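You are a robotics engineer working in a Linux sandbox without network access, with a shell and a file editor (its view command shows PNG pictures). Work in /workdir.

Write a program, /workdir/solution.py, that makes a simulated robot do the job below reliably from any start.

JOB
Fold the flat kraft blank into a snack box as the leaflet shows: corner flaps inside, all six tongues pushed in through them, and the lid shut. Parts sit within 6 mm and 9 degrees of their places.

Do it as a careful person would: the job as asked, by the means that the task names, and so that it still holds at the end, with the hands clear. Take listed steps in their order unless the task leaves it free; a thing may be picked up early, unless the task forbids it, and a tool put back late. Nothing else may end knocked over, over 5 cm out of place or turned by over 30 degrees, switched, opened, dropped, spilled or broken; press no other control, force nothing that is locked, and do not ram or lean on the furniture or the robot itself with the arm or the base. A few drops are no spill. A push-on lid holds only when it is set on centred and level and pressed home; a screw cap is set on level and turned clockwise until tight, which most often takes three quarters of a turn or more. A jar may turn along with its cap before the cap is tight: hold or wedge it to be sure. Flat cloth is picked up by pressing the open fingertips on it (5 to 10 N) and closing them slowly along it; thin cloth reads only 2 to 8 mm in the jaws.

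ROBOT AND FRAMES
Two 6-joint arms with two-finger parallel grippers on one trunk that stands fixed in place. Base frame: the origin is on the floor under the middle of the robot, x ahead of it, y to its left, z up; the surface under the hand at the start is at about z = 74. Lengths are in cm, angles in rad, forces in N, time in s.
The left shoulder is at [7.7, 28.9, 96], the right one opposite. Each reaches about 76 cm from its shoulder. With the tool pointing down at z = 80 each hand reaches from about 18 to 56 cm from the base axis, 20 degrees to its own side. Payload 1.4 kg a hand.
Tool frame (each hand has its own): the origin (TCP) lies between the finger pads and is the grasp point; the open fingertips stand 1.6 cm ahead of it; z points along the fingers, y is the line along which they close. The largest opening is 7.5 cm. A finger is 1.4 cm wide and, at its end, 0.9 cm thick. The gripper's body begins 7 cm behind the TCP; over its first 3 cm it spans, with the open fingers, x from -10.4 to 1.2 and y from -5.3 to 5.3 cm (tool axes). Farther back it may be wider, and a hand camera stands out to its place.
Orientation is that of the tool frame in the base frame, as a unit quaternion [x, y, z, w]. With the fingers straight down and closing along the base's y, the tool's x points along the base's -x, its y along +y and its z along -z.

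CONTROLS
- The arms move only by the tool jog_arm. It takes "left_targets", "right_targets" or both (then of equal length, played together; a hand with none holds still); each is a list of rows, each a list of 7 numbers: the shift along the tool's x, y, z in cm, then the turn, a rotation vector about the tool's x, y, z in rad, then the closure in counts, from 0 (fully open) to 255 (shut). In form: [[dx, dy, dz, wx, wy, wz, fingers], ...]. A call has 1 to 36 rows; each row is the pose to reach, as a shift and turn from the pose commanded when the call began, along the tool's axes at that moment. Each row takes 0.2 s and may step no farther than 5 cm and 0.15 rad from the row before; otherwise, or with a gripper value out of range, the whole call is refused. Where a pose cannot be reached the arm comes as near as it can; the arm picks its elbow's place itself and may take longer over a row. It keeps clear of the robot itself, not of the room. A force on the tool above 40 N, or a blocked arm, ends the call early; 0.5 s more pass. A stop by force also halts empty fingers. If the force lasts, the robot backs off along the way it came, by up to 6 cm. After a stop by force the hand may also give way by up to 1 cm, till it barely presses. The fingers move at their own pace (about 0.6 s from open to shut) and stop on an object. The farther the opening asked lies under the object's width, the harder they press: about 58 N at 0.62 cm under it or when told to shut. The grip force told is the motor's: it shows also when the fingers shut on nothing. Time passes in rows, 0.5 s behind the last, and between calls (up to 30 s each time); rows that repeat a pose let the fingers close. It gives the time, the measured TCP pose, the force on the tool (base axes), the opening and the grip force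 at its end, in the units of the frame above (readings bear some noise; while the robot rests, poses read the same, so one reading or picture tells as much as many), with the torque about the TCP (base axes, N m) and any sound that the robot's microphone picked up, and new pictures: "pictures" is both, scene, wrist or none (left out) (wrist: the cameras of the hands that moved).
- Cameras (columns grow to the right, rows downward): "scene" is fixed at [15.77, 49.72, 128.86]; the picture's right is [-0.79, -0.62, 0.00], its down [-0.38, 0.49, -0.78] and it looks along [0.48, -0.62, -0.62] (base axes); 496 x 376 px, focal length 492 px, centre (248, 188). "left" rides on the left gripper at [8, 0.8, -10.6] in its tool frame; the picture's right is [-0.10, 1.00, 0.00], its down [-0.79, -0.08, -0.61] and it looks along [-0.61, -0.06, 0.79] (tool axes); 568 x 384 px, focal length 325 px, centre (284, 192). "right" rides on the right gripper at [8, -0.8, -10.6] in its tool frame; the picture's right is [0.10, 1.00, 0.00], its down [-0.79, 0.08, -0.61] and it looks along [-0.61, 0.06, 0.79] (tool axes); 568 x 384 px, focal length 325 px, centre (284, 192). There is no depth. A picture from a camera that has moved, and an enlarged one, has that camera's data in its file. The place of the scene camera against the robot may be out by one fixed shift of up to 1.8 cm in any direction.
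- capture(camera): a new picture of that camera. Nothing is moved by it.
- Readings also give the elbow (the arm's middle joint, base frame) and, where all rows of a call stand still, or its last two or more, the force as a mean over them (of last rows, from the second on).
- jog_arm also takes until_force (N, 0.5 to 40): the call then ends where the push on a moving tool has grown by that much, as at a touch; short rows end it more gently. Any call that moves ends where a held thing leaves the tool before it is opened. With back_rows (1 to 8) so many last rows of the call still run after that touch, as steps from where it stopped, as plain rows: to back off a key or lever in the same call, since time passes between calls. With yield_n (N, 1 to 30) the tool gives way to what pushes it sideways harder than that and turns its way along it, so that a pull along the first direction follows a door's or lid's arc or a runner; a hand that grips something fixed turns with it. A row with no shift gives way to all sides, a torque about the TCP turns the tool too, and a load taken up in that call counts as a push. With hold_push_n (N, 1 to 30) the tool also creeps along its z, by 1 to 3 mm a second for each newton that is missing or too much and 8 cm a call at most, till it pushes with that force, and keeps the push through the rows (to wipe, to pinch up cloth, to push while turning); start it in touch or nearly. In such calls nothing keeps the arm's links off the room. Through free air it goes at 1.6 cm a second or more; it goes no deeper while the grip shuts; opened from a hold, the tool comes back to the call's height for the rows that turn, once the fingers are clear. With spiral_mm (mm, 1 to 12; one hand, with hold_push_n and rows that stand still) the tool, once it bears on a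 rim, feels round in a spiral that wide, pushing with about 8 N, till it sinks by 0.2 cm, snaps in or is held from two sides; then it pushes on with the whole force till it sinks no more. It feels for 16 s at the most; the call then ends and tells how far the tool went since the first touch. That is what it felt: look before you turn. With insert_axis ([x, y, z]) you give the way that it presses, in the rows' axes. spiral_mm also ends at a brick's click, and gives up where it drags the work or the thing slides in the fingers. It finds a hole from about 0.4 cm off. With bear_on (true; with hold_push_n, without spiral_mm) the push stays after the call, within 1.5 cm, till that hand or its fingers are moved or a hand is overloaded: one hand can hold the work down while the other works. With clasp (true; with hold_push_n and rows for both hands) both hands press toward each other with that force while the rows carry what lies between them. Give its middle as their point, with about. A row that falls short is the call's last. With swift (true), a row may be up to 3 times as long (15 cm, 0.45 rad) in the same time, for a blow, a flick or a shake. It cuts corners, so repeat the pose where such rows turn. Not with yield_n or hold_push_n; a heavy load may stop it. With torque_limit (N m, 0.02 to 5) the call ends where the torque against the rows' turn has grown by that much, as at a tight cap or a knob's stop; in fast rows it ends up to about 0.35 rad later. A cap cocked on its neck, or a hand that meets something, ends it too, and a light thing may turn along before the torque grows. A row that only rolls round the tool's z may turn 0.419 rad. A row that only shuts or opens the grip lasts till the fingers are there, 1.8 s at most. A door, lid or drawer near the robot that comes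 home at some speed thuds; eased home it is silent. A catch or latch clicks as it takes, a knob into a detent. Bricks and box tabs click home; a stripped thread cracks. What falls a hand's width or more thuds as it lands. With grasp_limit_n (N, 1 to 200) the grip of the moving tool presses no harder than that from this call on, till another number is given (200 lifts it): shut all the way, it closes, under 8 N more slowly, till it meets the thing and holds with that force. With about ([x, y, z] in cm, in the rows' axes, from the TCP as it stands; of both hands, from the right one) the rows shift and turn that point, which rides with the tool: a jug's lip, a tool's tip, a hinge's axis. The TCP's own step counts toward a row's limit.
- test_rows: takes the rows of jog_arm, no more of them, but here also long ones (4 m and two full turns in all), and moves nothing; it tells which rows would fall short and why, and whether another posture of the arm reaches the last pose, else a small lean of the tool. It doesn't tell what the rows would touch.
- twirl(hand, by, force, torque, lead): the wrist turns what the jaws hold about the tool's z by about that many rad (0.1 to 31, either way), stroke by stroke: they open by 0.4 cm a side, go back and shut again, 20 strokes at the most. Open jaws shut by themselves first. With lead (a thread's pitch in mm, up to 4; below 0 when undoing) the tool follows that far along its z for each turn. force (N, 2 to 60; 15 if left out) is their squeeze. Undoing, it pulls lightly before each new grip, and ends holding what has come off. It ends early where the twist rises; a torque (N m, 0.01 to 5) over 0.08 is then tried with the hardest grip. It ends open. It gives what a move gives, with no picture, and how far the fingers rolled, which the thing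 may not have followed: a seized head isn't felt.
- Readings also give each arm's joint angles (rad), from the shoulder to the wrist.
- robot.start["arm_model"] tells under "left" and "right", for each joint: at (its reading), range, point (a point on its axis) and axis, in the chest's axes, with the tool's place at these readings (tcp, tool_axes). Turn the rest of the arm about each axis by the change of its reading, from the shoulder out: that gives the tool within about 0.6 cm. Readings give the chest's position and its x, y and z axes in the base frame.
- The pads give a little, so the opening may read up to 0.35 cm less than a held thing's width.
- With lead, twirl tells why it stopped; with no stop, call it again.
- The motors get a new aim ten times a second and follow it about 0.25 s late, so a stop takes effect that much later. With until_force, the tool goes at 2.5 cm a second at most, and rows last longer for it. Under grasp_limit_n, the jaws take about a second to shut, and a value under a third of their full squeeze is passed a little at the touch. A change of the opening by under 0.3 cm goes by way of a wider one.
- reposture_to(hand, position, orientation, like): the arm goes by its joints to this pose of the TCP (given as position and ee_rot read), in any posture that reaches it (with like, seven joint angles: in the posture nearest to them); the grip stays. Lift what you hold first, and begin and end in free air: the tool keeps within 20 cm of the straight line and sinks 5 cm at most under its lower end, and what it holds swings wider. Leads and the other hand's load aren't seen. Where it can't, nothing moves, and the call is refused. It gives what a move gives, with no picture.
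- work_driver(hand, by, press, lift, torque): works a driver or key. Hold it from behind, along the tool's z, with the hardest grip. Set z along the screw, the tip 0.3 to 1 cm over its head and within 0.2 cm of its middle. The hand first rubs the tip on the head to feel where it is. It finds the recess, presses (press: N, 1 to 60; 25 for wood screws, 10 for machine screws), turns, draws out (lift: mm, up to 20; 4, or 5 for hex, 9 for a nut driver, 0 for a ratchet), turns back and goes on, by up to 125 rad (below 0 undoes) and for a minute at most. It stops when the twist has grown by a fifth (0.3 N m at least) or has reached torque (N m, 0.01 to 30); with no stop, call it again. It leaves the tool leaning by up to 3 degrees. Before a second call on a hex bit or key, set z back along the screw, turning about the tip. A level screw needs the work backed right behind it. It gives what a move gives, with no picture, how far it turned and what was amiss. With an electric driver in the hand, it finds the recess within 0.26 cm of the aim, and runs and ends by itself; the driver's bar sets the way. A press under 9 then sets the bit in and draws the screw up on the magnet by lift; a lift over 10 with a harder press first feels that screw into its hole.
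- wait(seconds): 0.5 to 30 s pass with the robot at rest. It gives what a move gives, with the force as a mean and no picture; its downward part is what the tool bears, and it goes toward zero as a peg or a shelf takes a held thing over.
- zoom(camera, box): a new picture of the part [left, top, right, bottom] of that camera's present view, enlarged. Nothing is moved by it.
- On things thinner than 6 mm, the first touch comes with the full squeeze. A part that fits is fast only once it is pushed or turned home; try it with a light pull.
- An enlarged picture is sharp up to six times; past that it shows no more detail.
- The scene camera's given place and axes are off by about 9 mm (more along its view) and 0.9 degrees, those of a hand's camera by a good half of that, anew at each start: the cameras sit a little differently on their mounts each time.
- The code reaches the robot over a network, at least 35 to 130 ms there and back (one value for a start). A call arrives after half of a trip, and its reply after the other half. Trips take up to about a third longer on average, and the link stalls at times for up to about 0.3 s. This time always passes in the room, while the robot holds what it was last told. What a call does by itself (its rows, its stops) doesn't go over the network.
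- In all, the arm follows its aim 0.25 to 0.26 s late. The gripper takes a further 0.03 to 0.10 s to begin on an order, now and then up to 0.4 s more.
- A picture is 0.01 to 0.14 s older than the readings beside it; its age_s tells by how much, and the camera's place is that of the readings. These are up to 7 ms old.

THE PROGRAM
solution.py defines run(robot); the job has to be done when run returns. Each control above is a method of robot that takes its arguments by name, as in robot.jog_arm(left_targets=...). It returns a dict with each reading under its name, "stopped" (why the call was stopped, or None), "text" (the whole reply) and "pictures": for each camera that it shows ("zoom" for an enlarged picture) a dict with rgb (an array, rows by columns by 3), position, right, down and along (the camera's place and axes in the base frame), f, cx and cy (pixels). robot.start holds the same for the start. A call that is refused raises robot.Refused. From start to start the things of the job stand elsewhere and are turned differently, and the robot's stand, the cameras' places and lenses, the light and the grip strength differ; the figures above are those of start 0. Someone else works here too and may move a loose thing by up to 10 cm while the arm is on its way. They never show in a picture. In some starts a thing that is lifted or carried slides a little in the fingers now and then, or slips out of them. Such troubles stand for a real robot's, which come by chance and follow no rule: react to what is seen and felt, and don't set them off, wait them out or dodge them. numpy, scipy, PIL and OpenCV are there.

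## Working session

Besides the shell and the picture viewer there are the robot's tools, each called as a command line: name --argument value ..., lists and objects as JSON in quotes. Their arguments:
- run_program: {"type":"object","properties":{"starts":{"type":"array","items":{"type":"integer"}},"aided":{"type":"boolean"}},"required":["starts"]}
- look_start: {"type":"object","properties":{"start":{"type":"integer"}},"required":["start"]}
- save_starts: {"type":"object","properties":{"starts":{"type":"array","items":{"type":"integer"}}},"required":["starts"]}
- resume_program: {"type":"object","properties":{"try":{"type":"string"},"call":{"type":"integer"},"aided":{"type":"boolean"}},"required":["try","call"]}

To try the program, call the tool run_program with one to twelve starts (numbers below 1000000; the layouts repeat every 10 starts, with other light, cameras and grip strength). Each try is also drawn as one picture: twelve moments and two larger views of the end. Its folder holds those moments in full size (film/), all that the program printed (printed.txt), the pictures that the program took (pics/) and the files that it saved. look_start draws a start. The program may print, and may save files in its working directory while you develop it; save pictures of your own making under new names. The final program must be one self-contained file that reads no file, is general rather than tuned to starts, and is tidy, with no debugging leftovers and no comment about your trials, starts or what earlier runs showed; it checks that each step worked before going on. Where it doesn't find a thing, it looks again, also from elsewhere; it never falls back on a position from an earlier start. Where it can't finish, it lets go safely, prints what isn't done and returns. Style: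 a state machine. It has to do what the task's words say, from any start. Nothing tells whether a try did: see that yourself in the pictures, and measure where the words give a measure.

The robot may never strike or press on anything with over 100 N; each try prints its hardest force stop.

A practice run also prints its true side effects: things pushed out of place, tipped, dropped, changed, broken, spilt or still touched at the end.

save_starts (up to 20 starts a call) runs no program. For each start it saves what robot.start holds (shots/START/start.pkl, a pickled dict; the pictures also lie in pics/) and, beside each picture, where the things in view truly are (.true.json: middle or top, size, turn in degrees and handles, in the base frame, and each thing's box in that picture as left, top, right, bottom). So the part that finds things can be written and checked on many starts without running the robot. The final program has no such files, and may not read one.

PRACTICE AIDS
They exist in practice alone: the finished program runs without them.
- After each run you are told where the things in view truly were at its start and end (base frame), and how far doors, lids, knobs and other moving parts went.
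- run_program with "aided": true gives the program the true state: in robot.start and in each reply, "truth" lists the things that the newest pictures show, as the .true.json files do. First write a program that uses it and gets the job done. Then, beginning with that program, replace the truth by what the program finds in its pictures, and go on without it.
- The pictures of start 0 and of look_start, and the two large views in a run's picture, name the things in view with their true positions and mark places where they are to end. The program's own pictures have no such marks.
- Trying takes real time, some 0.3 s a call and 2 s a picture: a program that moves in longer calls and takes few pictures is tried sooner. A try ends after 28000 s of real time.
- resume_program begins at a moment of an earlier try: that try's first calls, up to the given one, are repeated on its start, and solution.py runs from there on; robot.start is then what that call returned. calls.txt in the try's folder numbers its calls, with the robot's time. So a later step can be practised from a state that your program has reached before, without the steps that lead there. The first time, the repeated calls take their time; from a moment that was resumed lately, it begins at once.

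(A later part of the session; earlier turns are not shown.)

```bash
cd /workdir; cat src/d_vision.py src/e_motion.py src/f_calib.py
```

```text
from c_card import *  # DEV

# ---------------------------------------------------------------- seeing

DARK = 80  # Nothing but the robot is darker than this.


def stated_pose(picture):
    u, _, v = np.linalg.svd(np.c_[picture["right"], picture["down"], picture["along"]])
    return Pose(picture["position"], u @ v)


class View:
    """A picture and the pose of its camera."""

    def __init__(self, picture, pose):
        self.rgb, self.pose, self.prior = picture["rgb"], pose, pose
        self.f, self.centre = picture["f"], vec(picture["cx"], picture["cy"]) - 0.5
        self.size = vec(*self.rgb.shape[1::-1])
        self.tone = np.log(self.rgb.astype("f4") + 12)

    def project(self, points):
        """Pixels, and the points in the camera's axes."""
        seen = (points - self.pose.p) @ self.pose.R
        return self.centre + self.f * seen[..., :2] / np.maximum(seen[..., 2:], 1), seen

    def inside(self, pixels, seen, border=3):
        return np.all((pixels > border) & (pixels < self.size - 1 - border), -1) & (seen[..., 2] > 2)

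    def lines(self, card):
        """Of the card's edge points that face this camera: number, place, pixel, direction, place in the camera."""
        points, ways = card.edge_points()
        index = np.flatnonzero(~card.hides(self.pose.p, points))
        pixels, seen = self.project(points[index])
        along = self.project(points[index] + 0.05 * ways[index])[0] - pixels
        return index, points[index], pixels, along / (np.linalg.norm(along, axis=1)[:, None] + 1e-9), seen

    def read(self, image, pixels):
        return cv2.remap(image, pixels[..., 0].astype("f4"), pixels[..., 1].astype("f4"),
                         cv2.INTER_LINEAR, borderMode=cv2.BORDER_REPLICATE)

    def edge_field(self, blur):
        """The direction of the edges at each pixel, as the cosine and sine of twice its angle."""
        smooth = cv2.GaussianBlur(self.tone, (0, 0), 1.2)
        gx, gy = cv2.Sobel(smooth, cv2.CV_32F, 1, 0) / 8, cv2.Sobel(smooth, cv2.CV_32F, 0, 1) / 8
        xx, yy, xy = (gx * gx).sum(2), (gy * gy).sum(2), (gx * gy).sum(2)
        field = np.stack([yy - xx, -2 * xy], -1) / (xx + yy + 2e-4)[..., None]
        field[cv2.dilate((self.rgb.max(2) < DARK).astype("u1"), np.ones((5, 5))) > 0] = 0
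        return cv2.GaussianBlur(field, (0, 0), blur) - cv2.GaussianBlur(field, (0, 0), 5 * blur)

    def align(self, card, reach=60):
        """Turn and shift the camera so that the card's lines lie roughly on those of the picture."""
        half = reach // 2
        field = cv2.resize(self.edge_field(1.5), None, fx=0.5, fy=0.5, interpolation=cv2.INTER_AREA)
        shape, field = field.shape, np.pad(field, ((half, half), (half, half), (0, 0)))
        _, _, pixels, along, seen = self.lines(card)
        angle, best = np.arctan2(along[:, 1], along[:, 0]), (-np.inf,)
        for roll in np.radians(np.arange(-7.5, 7.6, 1.5)):
            for scale in (0.94, 0.97, 1, 1.03, 1.06):
                moved = (pixels - self.centre) @ rot(Z * roll)[:2, :2].T * scale + self.centre
                ok = self.inside(moved, seen)
                cells, twice = (moved[ok] / 2).astype(int), 2 * (angle[ok] + roll)
                stencil = np.zeros(shape, "f4")
                np.add.at(stencil, (cells[:, 1], cells[:, 0]), np.c_[np.cos(twice), np.sin(twice)])
                _, score, _, (u, v) = cv2.minMaxLoc(cv2.matchTemplate(field, stencil, cv2.TM_CCORR))
                best = max(best, (score, roll, scale, 2 * (u - half), 2 * (v - half)))
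        _, roll, scale, du, dv = best
        self.pose = self.pose @ Pose(R=rot(vec(dv / self.f, -du / self.f, -roll)))
        self.pose = self.pose.backed(np.median(seen[:, 2]) * (1 / scale - 1))

    def match(self, card, reach):
        """Look across each line of the card for the picture's edge, within reach pixels."""
        lines = self.lines(card)
        index, points, pixels, along, seen = (item[self.inside(lines[2], lines[4])] for item in lines)
        if not len(index):
            return None
        across, steps = np.c_[-along[:, 1], along[:, 0]], np.arange(-reach - 4, reach + 4.01, 0.5)
        rays = pixels[:, None] + steps[:, None] * across[:, None]
        profile = sum(self.read(self.tone, rays + k * along[:, None]) for k in (-1.5, 0, 1.5)) / 3
        dark = maximum_filter1d(profile.max(2) < np.log(DARK + 12), 9, axis=1)
        step = 2 * np.linalg.norm(gaussian_filter1d(profile, 1.6, axis=1, order=1), axis=2)
        groove = 12 * gaussian_filter1d(profile.mean(2), 2.4, axis=1, order=2)
        strength = np.where((EDGE_KIND[index] == RIM)[:, None], step, groove)
        before, at, after, steps = strength[:, :-2], strength[:, 1:-1], strength[:, 2:], steps[1:-1]
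        peak = (at > before) & (at >= after) & (at > 0.008) & ~dark[:, 1:-1] & (np.abs(steps) <= reach)
        trust = np.where(peak, at / (np.abs(at) + 0.03), 0)
        pick = np.arange(len(index)), (trust * np.exp(-0.85 * (steps / reach) ** 2)).argmax(1)
        bend = np.minimum(before[pick] - 2 * at[pick] + after[pick], -1e-9)
        offset = steps[pick[1]] + 0.5 * np.clip(0.5 * (before[pick] - after[pick]) / bend, -0.5, 0.5)
        slope = np.c_[across, -(across * seen[:, :2]).sum(1) / seen[:, 2]] * self.f / seen[:, 2:]
        return dict(index=index, points=points, slope=slope @ self.pose.R.T, offset=offset, trust=trust[pick],
                    open=~dark[:, dark.shape[1] // 2], scale=self.f / seen[:, 2])


class Fit:
    """Fits the card's pose and creases, and the cameras' poses, to the edges in some views.

    Each is held to its first value within a spread: cm and degrees for poses, degrees for creases."""

    def __init__(self, card, views, pose_spread, crease_spread, view_spread, reaches=(10, 7, 5, 3, 3, 2)):
        self.prior, self.card, self.views = card, card, views
        in_radians = vec(1, 1, 1, *np.radians([1, 1, 1]))
        spread = np.r_[vec(*pose_spread) * in_radians, np.radians([crease_spread.get(n, 0) for n in NAMES]),
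                       np.tile(vec(*view_spread) * in_radians, len(views))]
        self.weight = 1 / np.maximum(spread, 1e-5) ** 2
        for reach in reaches:
            self.step(reach)
        self.matches = [view.match(self.card, 2) for view in views]

    def drift(self):
        def apart(now, then):
            return np.r_[now.p - then.p, rotvec(now.R @ then.R.T)]
        return np.concatenate([apart(self.card.pose, self.prior.pose),
                               np.radians([self.card.angles[n] - self.prior.angles[n] for n in NAMES])]
                              + [apart(view.pose, view.prior) for view in self.views])

    def step(self, reach):
        card, first = self.card, 6 + len(NAMES)
        pivots, axes = (np.array([card.creases[name][k] for name in NAMES]) for k in (0, 1))
        blocks = [np.zeros((0, len(self.weight) + 3))]
        for k, view in enumerate(self.views):
            found = view.match(card, reach)
            if found is None:
                continue
            slope, points = found["slope"], found["points"]
            rows = np.zeros((len(slope), len(self.weight)))
            rows[:, :6] = np.c_[slope, np.cross(points - card.pose.p, slope)]
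            rows[:, 6:first] = ((np.cross(points, slope) @ axes.T - slope @ np.cross(axes, pivots).T)
                                * MOVED_BY[EDGE_PART[found["index"]]])
            rows[:, first + 6 * k:first + 6 * k + 6] = -np.c_[slope, np.cross(points - view.pose.p, slope)]
            noise = np.hypot(max(0.35 * reach, 0.6), 0.025 * found["scale"])
            blocks.append(np.c_[rows, found["offset"], found["trust"], noise])
        table = np.vstack(blocks)
        rows, (offset, trust, noise) = table[:, :-3], table[:, -3:].T
        drift, change = self.drift(), np.zeros(len(self.weight))
        for _ in range(5):
            weight = 0.25 * trust / (noise ** 2 + 2 * (offset - rows @ change) ** 2)
            self.information = rows.T @ (rows * weight[:, None]) + np.diag(self.weight)
            change = np.linalg.solve(self.information, rows.T @ (weight * offset) - self.weight * drift)
        self.card = Card(Pose(card.pose.p + change[:3], rot(change[3:6]) @ card.pose.R),
                         {n: card.angles[n] + np.degrees(d) for n, d in zip(NAMES, change[6:first])})
        for view, d in zip(self.views, change[first:].reshape(-1, 6)):
            view.pose = Pose(view.pose.p + d[:3], rot(d[3:]) @ view.pose.R)

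    def support(self, names=NAMES):
        """How many of the edge points of these parts lie on an edge, and how many are in open view."""
        hits = shown = 0
        for found in filter(None, self.matches):
            mine = np.isin(EDGE_PART[found["index"]], [NAMES.index(name) for name in names]) & found["open"]
            hits += np.sum(mine & (found["trust"] > 0) & (np.abs(found["offset"]) < 0.8 + 0.03 * found["scale"]))
            shown += np.sum(mine)
        return int(hits), int(shown)
from d_vision import *  # DEV

# ---------------------------------------------------------------- moving

SHUT, OPEN, WIDEST = 0.0, 7.5, 7.5
FRICTION = vec(2, 5.5, 3.5, 4.5, 3.5, 3.3) / 1000  # How far each joint trails its command, in rad.
STIFFNESS = vec(80, 80, 80, 10, 10, 10) * 100  # Of each joint, in N cm a rad.


class Trouble(Exception):
    """A step did not go as planned."""


class Hand:
    """One arm: its model, what it was last told and what it last read."""

    def __init__(self, name, reply):
        self.name, self.model = name, ArmModel(1 if name == "left" else -1)
        self.read(reply)
        self.resync()
        self.gap = OPEN

    def read(self, reply):
        self.reading = Pose(reply[self.name + "_position"],
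                            Rotation.from_quat(reply[self.name + "_ee_rot"]).as_matrix())
        q = np.delete(vec(*reply[self.name + "_joint angles"]), 2)
        pose, points, axes = self.model.forward(q)
        tcp = pose.backed(TIP).p
        slopes = np.cross(axes, tcp - points).T
        self.q = q + slopes.T @ np.linalg.solve(slopes @ slopes.T + 100 * np.eye(3), self.reading.p - tcp)
        self.opening, self.force = reply[self.name + "_opening"], vec(*reply[self.name + "_force"])

    def resync(self):
        self.sent, self.goal, self.trim = self.reading, self.q, np.zeros(6)
        self.push = self.pushing = np.zeros(3)

    @property
    def pose(self):
        return self.model.true_pose(self.q)

    @property
    def target(self):
        return self.model.true_pose(self.goal)

    def joints_for(self, pose):
        q = self.model.joints_for(pose)
        if q is None:
            raise Trouble(f"the {self.name} hand cannot reach {pose.p.round(1)}")
        return q

    def row(self, q, gap):
        """Take the next aim, led by what friction holds back. Gives the TCP's pose and the closure."""
        moving = np.clip(np.abs(q - self.goal) / FRICTION, 0, 1)
        self.trim = self.trim + moving * (np.sign(q - self.goal) * FRICTION - self.trim)
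        self.goal, self.gap = q, gap
        self.pushing = self.pushing + np.clip(self.push - self.pushing, -1.5, 1.5)
        lead = self.trim + self.levers(q) @ self.pushing / STIFFNESS
        return self.model.forward(q + lead)[0].backed(TIP), 255 * (1 - gap / WIDEST)

    def levers(self, q):
        pose, points, axes = self.model.forward(q)
        return np.cross(axes, pose.p - points)

    def felt(self):
        """The force with which the fingertips push, from how far the joints trail their command."""
        behind = self.model.inverse(self.sent.backed(-TIP).p, self.sent.R) - self.trim - self.q
        return np.linalg.lstsq(self.levers(self.q), STIFFNESS * behind, rcond=None)[0]

    def line(self, poses, step=1.0, gap=None):
        """Joint angles and openings along straight lines through the poses."""
        track, last = [], self.target
        for pose in poses:
            shift, angle = last.gap(pose)
            count = max(1, int(np.ceil(max(shift / step, angle / min(0.11, 0.1 * step)))))
            track += [self.joints_for(last.toward(pose, (k + 1) / count)) for k in range(count)]
            last = pose
        return [(q, self.gap if gap is None else gap) for q in track]

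    def swing(self, joints, gap=None):
        """Joint angles and openings along straight lines in joint space."""
        whole, start = [], self.goal
        for end in joints:
            count = 1
            while True:
                track = [start + (end - start) * k / count for k in range(count + 1)]
                poses = [self.model.forward(q)[0] for q in track]
                worst = max(max(shift / 3.2, angle / 0.125) for shift, angle in map(Pose.gap, poses, poses[1:]))
                if worst <= 1:
                    break
                count = max(count + 1, int(count * worst))
            whole, start = whole + track[1:] + [end], end
        return [(q, self.gap if gap is None else gap) for q in whole]


class Rig:
    """The robot with its two hands and three cameras."""

    def __init__(self, robot):
        self.robot = robot
        self.left, self.right = self.hands = Hand("left", robot.start), Hand("right", robot.start)
        self.sounds = []
        for hand in self.hands:
            hand.model.mount = hand.reading.backed(-TIP).inv() @ stated_pose(robot.start["pictures"][hand.name])

    def other(self, hand):
        return self.right if hand is self.left else self.left

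    def call(self, control, **arguments):
        reply = getattr(self.robot, control)(**arguments)
        if "left_position" in reply:
            for hand in self.hands:
                hand.read(reply)
        return reply

    def play(self, tracks, rest=0, **options):
        """Run the hands along their tracks together. A shorter track waits at its end."""
        count = max(map(len, tracks.values())) + rest
        for first in range(0, count, 36):
            targets = {}
            for hand, track in tracks.items():
                back, rows = hand.sent.inv(), []
                for k in range(first, min(first + 36, count)):
                    hand.sent, closure = hand.row(*track[min(k, len(track) - 1)])
                    shift = back @ hand.sent
                    rows.append([*map(float, shift.p), *map(float, rotvec(shift.R)), int(round(closure))])
                targets[hand.name + "_targets"] = rows
            reply = self.call("jog_arm", **targets, **options)
            if reply["stopped"] or "out of reach" in reply["text"]:
                for hand in tracks:
                    hand.resync()
                raise Trouble(f"a move ended early: {reply['stopped'] or reply['text']}")
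        return reply

    def move(self, hand, *poses, step=1.0, gap=None, rest=0):
        return self.play({hand: hand.line(poses, step, gap)}, rest)

    def swing(self, hand, pose, gap=None, rest=0):
        return self.play({hand: hand.swing([hand.joints_for(pose)], gap)}, rest)

    def grip(self, hand, gap, **options):
        return self.play({hand: [(hand.goal, gap)]}, 1, **options)

    def press(self, hand, force):
        """Let a hand that touches something push on it with this force from now on."""
        hand.push = np.array(force, float)
        self.play({hand: [(hand.goal, hand.gap)]}, int(np.abs(hand.push - hand.pushing).max() / 1.5))

    def settle(self, hand, within=0.08, tries=3):
        """Lead the command until the hand has come to its goal."""
        for _ in range(tries):
            if np.linalg.norm(hand.target.p - hand.pose.p) < within:
                break
            hand.trim = np.clip(hand.trim + 0.9 * (hand.goal - hand.q), -0.03, 0.03)
            self.play({hand: [(hand.goal, hand.gap)]})

    def picture(self, camera, box=None):
        if box is None:
            return self.call("capture", camera=camera)["pictures"][camera]
        return self.call("zoom", camera=camera, box=[int(edge) for edge in box])["pictures"]["zoom"]

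    def view(self, hand, box=None):
        return View(self.picture(hand.name, box), hand.model.camera(hand.q))
from e_motion import *  # DEV

# ---------------------------------------------------------------- calibration

STILL = (0, 0, 0, 0, 0, 0)
FINGER_MARK = vec(0.55, 0.1, -0.1)  # The middle of a fingertip's outline, from the inner edge of its end.


def find_fingertip(view, guess):
    """The pixel in the middle of the last 3 mm of the dark finger whose tip is near the guess."""
    grey = cv2.GaussianBlur(view.rgb.max(2).astype("f4"), (0, 0), 1.0)
    threshold = (np.percentile(grey, 3) + np.percentile(grey, 70)) / 2
    count, labels, stats, _ = cv2.connectedComponentsWithStats((grey < min(threshold, 110)).astype("u1"))
    low = [k for k in range(1, count) if stats[k, 1] + stats[k, 3] == len(grey) and stats[k, 1] > 0]
    if not low:
        return None
    v, u = np.nonzero(labels == max(low, key=lambda k: stats[k, 4]))
    end = v < v.min() + 0.2 * view.f / guess[2]
    return vec(u[end].mean(), v[end].mean())


class Calibration:
    """Gathers what the hand cameras saw of the still blank and of their own fingers, and fits the arm models."""

    def __init__(self, hands, card):
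        self.hands, self.card = hands, card
        self.sights, self.marks = [], []

    def add_sight(self, hand, view, first):
        if first:
            view.align(self.card)
        view.prior = view.pose
        fit = Fit(self.card, [view], STILL, {}, (1, 1, 1, 3, 3, 3), (14, 10, 7, 5, 3, 3, 2, 2))
        hits, shown = fit.support()
        if hits < max(200, 0.65 * shown):
            return False
        self.sights.append((self.hands.index(hand), hand.q, self.card.pose.inv() @ view.pose))
        self.solve()
        return True

    def solve(self):
        size = len(CAL_MEAN)
        for _ in range(3):
            rows = [np.c_[np.diag(1 / np.tile(CAL_SPREAD, 2)), np.zeros((2 * size, 3))],
                    np.c_[np.zeros((3, 2 * size)), np.eye(3) / 100]]
            misses = [(CAL_MEAN - hand.model.cal) / CAL_SPREAD for hand in self.hands] + [np.zeros(3)]
            for k, q, seen in self.sights:
                model, seen = self.hands[k].model, self.card.pose @ seen
                camera, slopes = model.camera(q), np.zeros((6, 2 * size + 3))
                slopes[:, k * size:(k + 1) * size] = model.camera_slopes(q)
                slopes[:, -3:] = -np.c_[np.eye(6)[:, :2], np.r_[np.cross(Z, seen.p - self.card.pose.p), Z]]
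                weigh = np.block([[np.eye(3) / 0.07, -skew(18 * seen.R[:, 2]) / 0.07],
                                  [np.zeros((3, 3)), np.eye(3) / 0.0025]])
                rows.append(weigh @ slopes)
                misses.append(weigh @ np.r_[seen.p - camera.p, rotvec(seen.R @ camera.R.T)])
            for k, point, ray in self.marks:
                camera = self.hands[k].model.camera_in_hand()
                arm = point - camera.p
                seen = arm @ camera.R
                weigh = np.c_[np.eye(2), -seen[:2] / seen[2]] @ camera.R.T / 0.015
                slopes = np.zeros((2, 2 * size + 3))
                slopes[:, k * size + MOUNT.start:k * size + MOUNT.stop] = weigh @ np.c_[-np.eye(3), skew(arm)]
                rows.append(slopes)
                misses.append((ray * seen[2] - seen[:2]) / 0.015)
            change = np.linalg.lstsq(np.vstack(rows), np.concatenate(misses), rcond=None)[0]
            for k, hand in enumerate(self.hands):
                hand.model.cal += change[k * size:(k + 1) * size]
            pose = self.card.pose
            self.card = self.card.moved(Pose(pose.p + (*change[-3:-1], 0), rot(Z * change[-1]) @ pose.R))
        self.misses = misses[3:]
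```

```bash
cd /workdir; cat src/g_plan.py src/h_work.py dev/xp.py dev/devkit.py dev/viz.py dev/dry.py dev/des.py
```

```text
from f_calib import *  # DEV

# ---------------------------------------------------------------- keeping clear

TIP_HALF, TIP_THICK, TIP_LENGTH = 0.7, 0.55, 1.3
# The steps of a finger behind its tip: least x, most x, thickness, and from where to where along z.
FINGER_STEPS = ((-3.3, 0.7, 0.7, -3.0, -TIP_LENGTH), (-4.8, 0.7, 1.45, -4.7, -3.0),
                (-7.8, 0.8, 2.2, -6.4, -4.7), (-10.4, 1.0, 2.7, -8.1, -6.4))
# The body, the motor, the camera's bar and the camera: least x, most x, half width, and from where to where along z.
BODY_BLOCKS = ((-10.4, 1.2, 5.3, -11.6, -8.1), (-7.5, -1.3, 3.1, -18.0, -11.6),
               (-1.3, 7.0, 1.5, -14.5, -11.5), (6.2, 10.8, 2.9, -15.8, -11.4))
GRID_LOW, GRID_STEP, GRID_SIZE = vec(-15, 0, -22), 0.2, (150, 55, 130)
ARM_RADII = vec(3.4, 4, 4, 4.6, 4.3, 4.3, 4.3, 5.5, 4.5, 4.5, 4.5)
BENCH = vec(14.2, 90.5)  # The front and the top of what the arms stand on.


def wanted_room(z):
    """The clearance that a part of the hand should have, by its place along the fingers."""
    return 0.3 + 0.09 * np.abs(z)


class HandShape:
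    """The hand at one opening, but for its fingertips: a table of distances, and points on its surface."""

    known = {}

    @classmethod
    def of(cls, gap):
        gap = round(2 * gap) / 2
        if gap not in cls.known:
            cls.known[gap] = cls(gap)
        return cls.known[gap]

    def __init__(self, gap):
        boxes = [((x0, gap / 2, z0), (x1, gap / 2 + t, z1)) for x0, x1, t, z0, z1 in FINGER_STEPS]
        boxes += [((x0, -half, z0), (x1, half, z1)) for x0, x1, half, z0, z1 in BODY_BLOCKS]
        axes = np.ix_(*(GRID_LOW[k] + GRID_STEP * (np.arange(GRID_SIZE[k], dtype="f4") + 0.5) for k in range(3)))
        distance, skin, corners = np.inf, [], []
        for low, high in boxes:
            x, y, z = (np.maximum(low[k] - axes[k], axes[k] - high[k]) for k in range(3))
            outside = np.sqrt(np.maximum(x, 0) ** 2 + np.maximum(y, 0) ** 2 + np.maximum(z, 0) ** 2)
            distance = np.minimum(distance, outside + np.minimum(np.maximum(np.maximum(x, y), z), 0))
            grid = np.stack(np.meshgrid(*(np.linspace(a, b, int((b - a) / 1.6) + 2) for a, b in zip(low, high))), -1)
            ends = ((grid == low) | (grid == high)).sum(-1)
            skin.append(grid[ends > 0])
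            corners.append(grid[ends == 3])
        self.lack = (wanted_room(axes[2]) - distance).astype("f4").ravel()
        skin.append([(0, gap / 2 + 0.3, 0)])
        self.skin, self.corners = (np.unique(np.vstack([np.vstack(v), np.vstack(v) * (1, -1, 1)]), axis=0)
                                   for v in (skin, corners))

    def shortfall(self, p, R, points):
        """For each hand pose, by how much the nearest of the points is too near."""
        local = (points[None] - p[:, None]).astype("f4") @ R.astype("f4")
        local[..., 1] = np.abs(local[..., 1])
        cells = np.clip((local - GRID_LOW.astype("f4")) / GRID_STEP, 0, np.array(GRID_SIZE, "f4") - 1).astype("i4")
        return self.lack[(cells[..., 0] * GRID_SIZE[1] + cells[..., 1]) * GRID_SIZE[2] + cells[..., 2]].max(1)


def arm_spheres(model, q, p, R):
    """The middles of spheres that cover the arm from its wrist to its shoulder."""
    angles = q - JOINT_SQUARE
    swing, pitches = -model.side * angles[:, :1], np.cumsum(angles[:, 1:4], 1).T[..., None]
    out = np.cos(swing) * X + np.sin(swing) * Y
    ahead, up = np.cos(pitches) * out - np.sin(pitches) * Z, np.sin(pitches) * out + np.cos(pitches) * Z
    wrist, shoulder = p + R @ WRIST_IN_HAND, vec(6, 30 * model.side, 96) + 2 * out
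    return np.stack([wrist, wrist + 8 * ahead[2] - 0.5 * up[2], wrist + 5 * ahead[2] + 4 * up[2]]
                    + [wrist + WRIST_DROP * up[2] - 6 * k * ahead[1] for k in range(4)]
                    + [shoulder + UPPER_ARM * k / 4 * up[0] for k in (4, 3, 2, 1)], 1)


def spread_card():
    """Points over all panels, each with the distance from the fingertips within which it counts."""
    rows = []
    for name in PANELS:
        x0, x1, y0, y1 = PARTS[name][3]
        nx, ny = 4 * int((x1 - x0) / 1.4 + 1), 4 * int((y1 - y0) / 1.4 + 1)
        for i in range(nx + 1):
            for j in range(ny + 1):
                level = (i % 2 + j % 2 == 0) + (i % 4 + j % 4 == 0) + (i in (0, nx) or j in (0, ny))
                rows.append((NAMES.index(name), x0 + (x1 - x0) * i / nx, y0 + (y1 - y0) * j / ny, 0,
                             (4.5, 9, 99, 99)[level]))
    rows = np.array(rows)
    return rows[:, 0].astype(int), rows[:, 1:4], rows[:, 4]


SKIN_PART, SKIN_POINT, SKIN_RANGE = spread_card()


def card_skin(card, near, without=()):
    R = np.array([card.frames[name].R for name in NAMES])[SKIN_PART]
    points = np.einsum("nij,nj->ni", R, SKIN_POINT) + np.array([card.frames[name].p for name in NAMES])[SKIN_PART]
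    wanted = ~np.isin(SKIN_PART, [NAMES.index(name) for name in without])
    return points[wanted & (np.linalg.norm(points - near, axis=1) < SKIN_RANGE)]


class Room:
    """What one hand has to keep clear of, besides the card: the table, standing things and the other arm."""

    def __init__(self, hand, things, other=None, other_q=None, other_gap=0):
        self.model, self.things, self.spheres = hand.model, things, np.full((len(ARM_RADII), 3), 999.0)
        if other is not None:
            pose = other.model.true_pose(other_q)
            self.things = np.vstack([things, pose @ HandShape.of(other_gap).skin])
            self.spheres = arm_spheres(other.model, other_q[None], pose.p[None], pose.R[None])[0]

    def joints(self, p, R):
        back = self.model.foot().inv()
        return self.model.inverse(back @ p, back.R @ R) - self.model.cal[ZEROS]

    def shortfall(self, q, p, R, gap, points):
        """For each pose, by how much the hand or arm comes too near to anything, in cm."""
        shape, middle = HandShape.of(gap), p.mean(0)
        points = np.vstack([points, self.things])
        points = points[np.linalg.norm(points - middle, axis=1) < 32 + np.ptp(p, axis=0).max()]
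        heights = p[:, 2:] + R[:, 2] @ shape.corners.T - TABLE
        arm = arm_spheres(self.model, q, p, R)
        body = np.concatenate([arm, (p[:, None] + (R @ [(-4.4, -7.5, -1.5, 8.5), (0,) * 4,
                                                        (-14, -9, -9, -13.5)]).transpose(0, 2, 1))], 1)
        radii = np.r_[ARM_RADII, 3.5, 5.5, 5.5, 3]
        between = np.linalg.norm(body[:, :, None] - self.spheres, axis=3) - radii[:, None] - ARM_RADII
        near = np.linalg.norm(arm[:, :5, None] - points[::5], axis=3).min(2) - ARM_RADII[:5]
        bench = np.linalg.norm(np.maximum(body[..., ::2] - BENCH, 0), axis=2) - radii - 3 * (np.arange(len(radii)) == 0)
        return np.max([shape.shortfall(p, R, points), (wanted_room(shape.corners[:, 2]) - heights).max(1),
                       3 * (2 - bench.min(1)), 10 * (-1.2 - q[:, 3]),
                       2 - between.min((1, 2)), 2 - near.min(1), (2 + TABLE + ARM_RADII - arm[..., 2]).max(1)], 0)


class Touch:
    """A station of a stroke: the card as it then is, and where the fingertips are to be.

    With a normal, the tips stand on the plane through the point. `finger` picks one finger of an open hand.
    The tool's axes are those of the stroke, turned by `ride`."""

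    def __init__(self, card, point, normal=None, gap=SHUT, finger=0, back=0.0, ride=np.eye(3), without=()):
        self.card, self.point, self.normal, self.ride = card, point, normal, ride
        self.gap, self.finger, self.back, self.without = gap, finger, back, without

    def place(self, axes):
        R = self.ride @ axes
        p = self.point - R[..., 2] * self.back - R[..., 1] * self.finger * (self.gap + TIP_THICK) / 2
        if self.normal is not None:
            half = vec(TIP_HALF, TIP_THICK / 2 if self.finger else TIP_THICK + self.gap / 2, 0)
            p = p + (np.abs(self.normal @ R) @ half)[..., None] * self.normal
        return p, R

    def pose(self, axes):
        return Pose(*self.place(axes))


def spread_axes():
    """Tool axes spread over all the ways in which a hand may be held."""
    count = 230
    height = np.linspace(-0.998, 0.25, count)
    around = 2.39996 * np.arange(count)
    ways = np.c_[np.sqrt(1 - height ** 2) * np.cos(around), np.sqrt(1 - height ** 2) * np.sin(around), height]
    return np.array([aim(way, x=(-1, 0.01, 0.02)) @ turn(Z, roll) for way in ways for roll in range(0, 360, 20)])


ALL_AXES = spread_axes()
PINCH_AXES = np.array([turn(Z, angle) @ aim(X, y=way) for angle in range(0, 360, 5) for way in (Z, -Z)])


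def stroke_cost(room, touches, R, liking):
    """The cost of a stroke with each of the tool axes R, and its worst shortfall of clearance."""
    cost, worst = np.zeros(len(R)) + liking(R), np.full(len(R), -np.inf)
    places = [touch.place(R) for touch in touches]
    joints = [room.joints(*place) for place in places]
    spare = np.min([np.minimum(q - JOINT_LOW, JOINT_HIGH - q).min(1) for q in joints], 0)
    stretch = np.min([q[:, 2] for q in joints], 0)
    cost += np.where(spare > 0.07, 3 * np.maximum(0.25 - spare, 0) + np.maximum(0.7 - stretch, 0), np.inf)
    for k in np.argsort([min(k % 3, 1) for k in range(len(touches))], kind="stable"):
        live = np.flatnonzero(cost + 3 * np.maximum(worst, 0) < np.min(cost) + 8)
        worst[np.setdiff1d(np.arange(len(R)), live)] = np.inf
        if len(live):
            touch = touches[k]
            lack = room.shortfall(joints[k][live], places[k][0][live], places[k][1][live], touch.gap,
                                  card_skin(touch.card, touch.point, touch.without))
            worst[live] = np.maximum(worst[live], lack)
    return cost + 3 * np.maximum(worst, 0) + 0.3 * np.maximum(worst, -1), worst


def best_axes(room, touches, liking=lambda R: 0, choices=ALL_AXES, refine=True):
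    """The tool axes with which a stroke is best made, its cost and its worst shortfall of clearance."""
    random = np.random.default_rng(0)
    for spread in (0.12, 0.05, 0) if refine else (0,):
        cost, worst = stroke_cost(room, touches, choices, liking)
        order = np.argsort(cost)[:5]
        best = choices[order[0]], cost[order[0]], worst[order[0]]
        wobble = Rotation.from_rotvec(random.normal(0, spread, (30, 3)) * (np.arange(30) > 0)[:, None]).as_matrix()
        choices = (wobble[:, None] @ choices[order]).reshape(-1, 3, 3)
    return best


def find_way(room, start, end, gap, card):
    """Joint angles from which to which the arm swings to get from start to end without touching anything."""
    model, random = room.model, np.random.default_rng(0)

    def lack(joints):
        poses = [model.true_pose(q) for q in joints]
        p, R = np.array([pose.p for pose in poses]), np.array([pose.R for pose in poses])
        points = card_skin(card, p[p[:, 2].argmin()])
        tips = p[:, None] + R[:, None, :, 1] * vec(-0.5, 0.5)[:, None] * gap
        near = np.linalg.norm(tips[:, :, None] - points, axis=3).min((1, 2))
        return np.max([room.shortfall(np.array(joints), p, R, gap, points), 1.8 - near, TABLE + 1.5 - p[:, 2]], 0)

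    def free(a, b):
        count = int(np.abs(nodes[a] - nodes[b]) @ LEVERS / 1.5) + 2
        joints = nodes[a] + np.linspace(0, 1, count)[:, None] * (nodes[b] - nodes[a])
        allowed = np.max([ends[k] - np.abs(joints - nodes[k]) @ LEVERS / 12 for k in (0, 1)], 0)
        return np.all(lack(joints) < np.maximum(allowed, 0) + 0.15)

    def offer(q):
        if q is not None and lack([q])[0] < np.maximum(ends - np.abs(q - nodes[:2]) @ LEVERS / 12, 0).max():
            nodes.append(q)

    nodes, ends = [start, end], lack([start, end]) + 0.2
    for attempt in range(7):
        for _ in range(30):
            share = random.choice([0, 1, random.uniform()], p=(0.35, 0.35, 0.3))
            near = model.true_pose(start + share * (end - start))
            reach = random.uniform(2, 9 + 4 * attempt)
            pose = near.backed(reach * random.uniform()).shifted(reach * (random.uniform() * Z + random.normal(0, 0.2, 3)))
            q = model.joints_for(Pose(pose.p, rot(random.normal(0, 0.02 * reach, 3)) @ pose.R), 0.08)
            offer(q)
            if q is not None and attempt > 1:
                offer(q - np.eye(6)[0] * random.uniform(0.1, 0.6))
        lengths = np.abs(np.array(nodes)[:, None] - nodes) @ LEVERS + 3
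        if attempt == 0:
            verdicts = {}
        for pair, verdict in verdicts.items():
            lengths[pair] *= verdict
        for _ in range(150):
            before = dijkstra(lengths, indices=0, return_predecessors=True)[1]
            if before[1] < 0:
                break
            way = [1]
            while way[0]:
                way.insert(0, before[way[0]])
            for a, b in zip(way, way[1:]):
                if (a, b) not in verdicts:
                    verdicts[a, b] = verdicts[b, a] = free(a, b)
                if not verdicts[a, b]:
                    lengths[a, b] = lengths[b, a] = 0
                    break
            else:
                return [nodes[k] for k in way[1:]]
    return None


LEVERS = vec(40, 35, 30, 22, 18, 9)  # About how far the hand moves with each joint, in cm a rad.
from g_plan import *  # DEV

# ---------------------------------------------------------------- basic strokes

MIRROR = np.diag([1.0, -1, 1])
ONE_FINGER = 2.5  # The opening at which one finger works alone.


def held(hand, heading, dip, roll):
    """Tool axes from the left hand's heading, dip and roll in degrees; the right hand's are their mirror image."""
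    R = turn(Z, heading) @ turn(Y, dip - 90) @ DOWN @ turn(Z, roll)
    return R if hand.model.side > 0 else MIRROR @ R @ MIRROR


def grid(hand, headings, dips, rolls):
    return np.array([held(hand, heading, dip, roll) for heading in headings for dip in dips for roll in rolls])


def lower_finger(R):
    return -np.sign(R[2, 1])


def sweep(card, name, angles, point, **options):
    """Stations at which a fingertip bears on the outside of a panel while that turns on its crease."""
    cards = [card.folded(**{name: angle}) for angle in angles]
    return [Touch(c, c.frames[name] @ (*point, -0.05), -c.frames[name].R[:, 2], **options) for c in cards]


class Work:
    """The two hands at the card. With the lid toward the robot, the left hand has the card's right side."""

    def __init__(self, rig, card, things):
        self.rig, self.card, self.things = rig, card, things

    def room(self, hand, beside=None):
        """What the hand has to keep clear of, with the other hand where it is, or at a pose and opening."""
        other = self.rig.other(hand)
        q, gap = (other.goal, other.gap) if beside is None else (other.joints_for(beside[0]), beside[1])
        return Room(hand, self.things, other, q, gap)

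    def choose(self, hand, touches, choices, liking=lambda R: 0, beside=None):
        """The best of some tool axes for a stroke."""
        cost, worst = stroke_cost(self.room(hand, beside), touches, choices, liking)
        best = np.argmin(cost)
        print("   choose", hand.name, aer(hand.model.side, choices[best]), "%.1f %.1f" % (cost[best], worst[best]))  # DEV
        if not np.isfinite(cost[best]):
            raise Trouble(f"the {hand.name} hand has no way to reach the card")
        return choices[best]

    def go(self, hand, pose, gap=SHUT):
        way = find_way(self.room(hand), hand.goal, hand.joints_for(pose), max(gap, hand.gap), self.card)
        if way is None:
            raise Trouble(f"the {hand.name} hand finds no free way")
        self.rig.play({hand: hand.swing(way, gap)})

    def follow(self, hand, touches, axes, step=1.0, rest=0):
        """Run through the stations, and take the card to be as at the last."""
        self.rig.move(hand, *[touch.pose(axes) for touch in touches], step=step, rest=rest)
        self.card = touches[-1].card

    def pin(self, hand, touch, axes, force=10):
        """Press on the card with the fingertips, so that it stays where it is."""
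        self.go(hand, touch.pose(axes).shifted(3 * Z), touch.gap)
        self.follow(hand, [touch], axes, step=0.7)
        self.rig.press(hand, -force * Z)

    def unpin(self, hand, lift=3):
        self.rig.press(hand, 0 * Z)
        self.rig.move(hand, hand.target.shifted(lift * Z))

    def parked(self, hand):
        return Pose((33, 24 * hand.model.side, 90), held(hand, -20, 75, 0))

    def park(self, hand):
        self.go(hand, self.parked(hand), hand.gap)
"""Experiment helpers."""
from viz import *
NONE=np.zeros((0,3))
def collar(x,y):
    a=np.linspace(0,6.28,60); return np.array([(x+7.7*np.cos(t),y+7.7*np.sin(t),z) for t in a for z in (75.5,77.4)])
class X_:
    def __init__(s,rig,card,things=NONE): s.rig,s.card,s.things=rig,card,things; s.L,s.R=rig.hands
    def room(s,h,q=None,gap=None):
        o=s.rig.other(h); return Room(h,s.things,o,o.goal if q is None else q,o.gap if gap is None else gap)
    def plan(s,h,touches,room=None,**kw):
        r=best_axes(room or s.room(h),touches,**kw); print('  plan',h.name,descr(touches[0].ride@r[0],s.card.pose),'cost %.2f lack %.2f'%r[1:]); return r[0]
    def go(s,h,pose,gap=SHUT):
        w=find_way(s.room(h),h.goal,h.joints_for(pose),max(gap,h.gap),s.card)
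        if w is None: raise Trouble('no way')
        s.rig.play({h:h.swing(w,gap)})
    def run(s,h,touches,A,step=1.,rest=0):
        tr=[]; g=h.goal
        for t in touches:
            tr+=h.line([t.pose(A)],step,t.gap); h.goal=tr[-1][0]
        h.goal=g
        return s.rig.play({h:tr},rest)
    def look(s,*names,cams=('scene',),update=True):
        n=s.rig.robot.n+1
        for c in cams: s.rig.picture(c)
        t=s.rig.robot.fresh(n); b=s.rig.robot.box
        if update: s.card=s.card.folded(**t)
        return ' '.join(f'{k}={t.get(k,"?")}' for k in names)+(f" box={b[0]['centre']} {b[0]['yaw']} t{b[0]['tilt']}" if b and b[1]>=n else '')
    def locate(s,cams,spread=5):
        vs=[s.rig.view(h) for h in cams]
        f=Fit(s.card,vs,(.5,.5,.02,.05,.05,3),{n:spread for n in PANELS},(.03,.03,.03,.1,.1,.1)); s.card=f.card
        print('  locate',f.card.pose.p,np.degrees(rotvec(f.card.pose.R)),f.support(),{n:round(float(a),1) for n,a in f.card.angles.items() if abs(a)>15})
        for k,v in enumerate(vs): save(f'loc_{s.rig.robot.n}_{k}.png',draw(v,f.card,1.5))
    def adopt(s,off):
        b=s.rig.robot.box
        if b: s.card=s.card.moved(Pose(vec(*b[0]['centre'][:2],74.03)+vec(*off,0),turn(Z,b[0]['yaw'])))
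    def where(s,h): return s.card.pose.inv()@h.pose.p
    def show(s,name,eyes=((-45,-10,30),)):
        sheet([render(s.card,[(h.pose,h.gap) for h in s.rig.hands],e) for e in eyes],len(eyes),name)
def sweep(card,name,angles,point,side=-1,**kw):
    out=[]
    for a in angles:
        c=card.folded(**{name:a}); F=c.frames[name]; out.append(Touch(c,F@(*point,.05*side),side*F.R[:,2],**kw))
    return out
def carry(card,name,angles,point,**kw):
    out=[]
    for a in angles:
        c=card.folded(**{name:a}); F=c.frames[name]; out.append(Touch(c,F@(*point,0),ride=F.R,without=(name,),**kw))
    return out
class FakeRobot:
    """Follows commands exactly; for dry runs."""
    Refused=RuntimeError
    def __init__(s): s.start={}; s.hands=None; s.fake=True
    def bind(s,rig):
        s.rig=rig; s.P={h.name:h.sent for h in rig.hands}; s.g={h.name:h.gap for h in rig.hands}; s.frames=[]
    def reply(s):
        r=dict(stopped=None,text='',pictures={})
        for h in s.rig.hands:
            n=h.name; P=s.P[n]; T=P.backed(-TIP); q=h.model.inverse(T.p,T.R)
            r.update({n+'_position':P.p,n+'_ee_rot':Rotation.from_matrix(P.R).as_quat(),n+'_joint angles':np.insert(q,2,0),n+'_opening':s.g[n],n+'_force':np.zeros(3)})
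        return r
    def jog_arm(s,**k):
        for n in ('left','right'):
            rows=k.get(n+'_targets')
            if rows: r=rows[-1]; s.P[n]=s.P[n]@Pose(r[:3],rot(np.array(r[3:6]))); s.g[n]=7.5*(1-r[6]/255)
        return s.reply()
    def wait(s,**k): return s.reply()
    def capture(s,camera,**k): return dict(stopped=None,text='',pictures={camera:None,'zoom':None})
    zoom=capture
def start(run,n,robot):
    o=load(run,n,robot)
    if isinstance(robot,FakeRobot): robot.bind(o['rig']); X_.fake=True; X_.locate=lambda *a,**k:None
    return o
X_.fake=False; SHOTS=[]
def shot(x,eye=(-45,-10,30)):
    if X_.fake: SHOTS.append(render(x.card,[(h.pose,h.gap) for h in x.rig.hands],eye))
import h_work
from h_work import Work,held,grid,lower_finger,ONE_FINGER,MIRROR
def aer(s,R):
    h=type('H',(),dict(model=type('M',(),dict(side=1))))
    R=R if s>0 else MIRROR@R@MIRROR; z=R[:,2]; az=np.degrees(np.arctan2(z[1],z[0])); el=np.degrees(np.arcsin(-z[2])); r=held(h,az,el,0).T@R
    return tuple(int(round(v)) for v in (az,el,np.degrees(np.arctan2(r[1,0],r[0,0]))))
h_work.aer=aer
class W_(Work):
    look=X_.look; adopt=X_.adopt; where=X_.where; show=X_.show
    def locate(s,*a,**k): return X_.locate(s,*a,**k)
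def suf(h): return 'R' if h.model.side>0 else 'L'
"""Development helpers: logging proxy, snapshots for resume_program, overlays."""
import sys,os,pickle,glob,time
sys.path.insert(0,'/workdir/src')
import numpy as np, cv2
np.set_printoptions(precision=2,suppress=True,linewidth=220)
TN={'kraft snack box front wall':'front','kraft snack box back wall':'back','kraft snack box lid':'lid','kraft snack box lid lip':'lip'}
for s,n in (('left','L'),('right','R')):
    for a,b in (('wall','wall'),('front corner flap','frontflap'),('back corner flap','backflap'),('lid skirt','skirt'),('lid corner flap','lidflap'),('front tongue','fronttongue'),('back tongue','backtongue'),('lid tongue','lidtongue')):
        TN[f'kraft snack box {s} {a}']=b+n
class Proxy:
    def __init__(s,robot,n=0):
        s.r=robot; s.start=robot.start; s.Refused=robot.Refused; s.n=n; s.truth={}; s.box=None; s.note(robot.start)
    def note(s,r):
        for t in r.get('truth',[]) or []:
            if t['name'] in TN: s.truth[TN[t['name']]]=(t['now'],s.n)
            elif t['name']=='kraft snack box': s.box=(t,s.n)
    def __getattr__(s,k):
        def f(**kw):
            r=getattr(s.r,k)(**kw); s.n+=1; s.note(r)
            if k not in('capture','zoom','test_rows'):
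                ex=[l for l in r['text'].split('\n') if l and not l.startswith(('left_','right_','time_s','chest','left joints','right joints'))]
                if r['stopped'] or ex: print('  NOTE',s.n,r['stopped'],ex)
            return r
        return f
    def __getstate__(s): return {'n':s.n}
    def __setstate__(s,d): s.__dict__.update(d)
    def fresh(s,since):
        return {k:v for k,(v,n) in s.truth.items() if n>=since}
def snap(obj,rig,name=''):
    pickle.dump(obj,open(f'snap_{rig.robot.n}.pkl','wb')); print(f'SNAP {os.path.basename(os.getcwd())} call {rig.robot.n} {name}')
def load(run,n,robot):
    obj=pickle.load(open(f'/workdir/runs/{run}/snap_{n}.pkl','rb'))
    rig=obj['rig'] if isinstance(obj,dict) else obj.rig
    for h in rig.hands:
        if not hasattr(h,'push'): h.push=h.pushing=np.zeros(3)
    rig.robot=Proxy(robot,n); return obj
def draw(view,card,scale=1.0):
    from c_card import EDGE_KIND
    im=cv2.resize(view.rgb,None,fx=scale,fy=scale,interpolation=cv2.INTER_CUBIC)
    idx,_,px,_,seen=view.lines(card)
    for i,u,ok in zip(idx,px,view.inside(px,seen,0)):
        u=(u+.5)*scale-.5
        if ok: cv2.circle(im,(int(u[0]*16),int(u[1]*16)),12,[(255,0,0),(0,0,255),(0,160,0)][EDGE_KIND[i]],-1,cv2.LINE_AA,4)
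    return im
def save(name,im): cv2.imwrite(name,im[...,::-1])
def tr(rig,*names,cams=('scene',)):
    n=rig.robot.n+1
    for c in cams: rig.picture(c)
    t=rig.robot.fresh(n)
    b=rig.robot.box
    return ' '.join(f'{k}={t.get(k,"?")}' for k in names)+(f" box={b[0]['centre']} {b[0]['yaw']} t{b[0]['tilt']}" if b and b[1]>=n else '')
"""Tiny painter's-algorithm renderer of the planned scene."""
from devkit import *
from g_plan import *
def boxfaces(low,high,P):
    c=np.array([[(low,high)[i][0],(low,high)[j][1],(low,high)[k][2]] for i in (0,1) for j in (0,1) for k in (0,1)],float); c=P@c
    return [c[list(f)] for f in ((0,1,3,2),(4,5,7,6),(0,1,5,4),(2,3,7,6),(0,2,6,4),(1,3,7,5))]
def handfaces(P,gap):
    out=[]
    for s in (-1,1):
        for x0,x1,t,z0,z1 in FINGER_STEPS+((-.7,.7,.55,-1.3,0),): out+=boxfaces((x0,s*gap/2,z0),(x1,s*(gap/2+t),z1),P)
    for x0,x1,h,z0,z1 in BODY_BLOCKS: out+=boxfaces((x0,-h,z0),(x1,h,z1),P)
    return out
def render(card,hands,eye,at=None,size=(420,340),f=620,extra=()):
    at=card.pose.p+[0,0,5] if at is None else at; eye=at+np.array(eye,float)
    R=aim(at-eye,y=-Z+1e-3*X); W,H=size
    im=np.full((H,W,3),255,np.uint8); zb=np.full((H,W),1e9); ids=np.zeros((H,W),int)
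    faces=[(card.corners(n),(225,200,160)) for n in PANELS]+[(card.frames[n]@np.c_[o,np.full(len(o),s)],(250,120,60)) for n,o in TONGUES.items() for s in (-.03,.03)]+[(card.frames[n]@np.c_[o,np.full(len(o),s)],(90,60,30)) for n,o in HOLES.items() for s in (-.03,.03)]
    for k,(P,g) in enumerate(hands): faces+=[(fc,[(110,140,230),(120,200,120),(200,120,200)][k%3]) for fc in handfaces(P,g)]
    faces+=list(extra)
    v,u=np.mgrid[:H,:W]; rays=np.stack([(u-W/2)/f,(v-H/2)/f,np.ones((H,W))],-1)
    for i,(c,col) in enumerate(faces):
        c=(c-eye)@R
        if c[:,2].min()<1: continue
        n=np.cross(c[1]-c[0],c[2]-c[1]); 
        if np.linalg.norm(n)<1e-9: continue
        n=unit(n); m=np.zeros((H,W),np.uint8); cv2.fillPoly(m,[np.round((c[:,:2]/c[:,2:]*f+[W/2,H/2])*16).astype(np.int32)],1,shift=4); m=m>0
        d=(c[0]@n)/(rays[m]@n+1e-12); ok=(d<zb[m])&(d>0); idx=tuple(a[ok] for a in np.nonzero(m))
        zb[idx]=d[ok]; ids[idx]=i+1; im[idx]=np.array(col)*(.55+.45*abs(n@unit([.3,-.5,.8])))
    e=(ids!=np.roll(ids,1,0))|(ids!=np.roll(ids,1,1)); im[e]=im[e]//2
    return im
def sheet(ims,cols,name='/tmp/v.png'):
    ims=list(ims)+[np.full_like(ims[0],255)]*(-len(ims)%cols)
    save(name,np.vstack([np.hstack(ims[i:i+cols]) for i in range(0,len(ims),cols)]))
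def descr(R,C=None):
    R=R if C is None else C.R.T@R
    z=R[:,2]; return 'az%.0f el%.0f x%s'%(np.degrees(np.arctan2(z[1],z[0])),np.degrees(np.arcsin(-z[2])),R[:,0].round(1))
class FakeHand:
    def __init__(s,name): s.name=name; s.model=ArmModel(1 if name=='left' else -1)
import sys,os,runpy,traceback
sys.path.insert(0,'/workdir/dev'); os.makedirs('/tmp/dry',exist_ok=True); os.chdir('/tmp/dry')
import xp
try: runpy.run_path('/workdir/solution.py')['run'](xp.FakeRobot())
except Exception: traceback.print_exc(limit=-3)
if xp.SHOTS: xp.sheet(xp.SHOTS,3)
import sys; sys.path.insert(0,'/workdir/dev')
from xp import *
M=np.diag([1.,-1,1])
def held(s,az,el,roll):
    R=turn(Z,az)@turn(Y,el-90)@DOWN@turn(Z,roll)
    return R if s>0 else M@R@M
def aer(s,R):
    R=R if s>0 else M@R@M; z=R[:,2]; az=np.degrees(np.arctan2(z[1],z[0])); el=np.degrees(np.arcsin(-z[2])); r=held(1,az,el,0).T@R
    return tuple(int(round(v)) for v in (az,el,np.degrees(np.arctan2(r[1,0],r[0,0]))))
def grid(s,azs,els,rolls): return np.array([held(s,a,e,r) for a in azs for e in els for r in rolls])
H={1:FakeHand('left'),-1:FakeHand('right')}; SUF={1:'R',-1:'L'}
def setup(x,y,**a): return Card(Pose((x,y,74.03),turn(Z,90)),AS_CUT|a)
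def room(s,things,other=None,gap=0):
    if other is None: return Room(H[s],things)
    return Room(H[s],things,H[-s],H[-s].model.joints_for(other),gap)
def top(s,rm,st,ch,n=5,liking=lambda R:0):
    c,w=stroke_cost(rm,st,ch,liking); o=np.argsort(c)[:n]
    return ' '.join(f'{aer(s,ch[i])}:{c[i]:.1f}/{w[i]:.1f}' for i in o if np.isfinite(c[i]))
```

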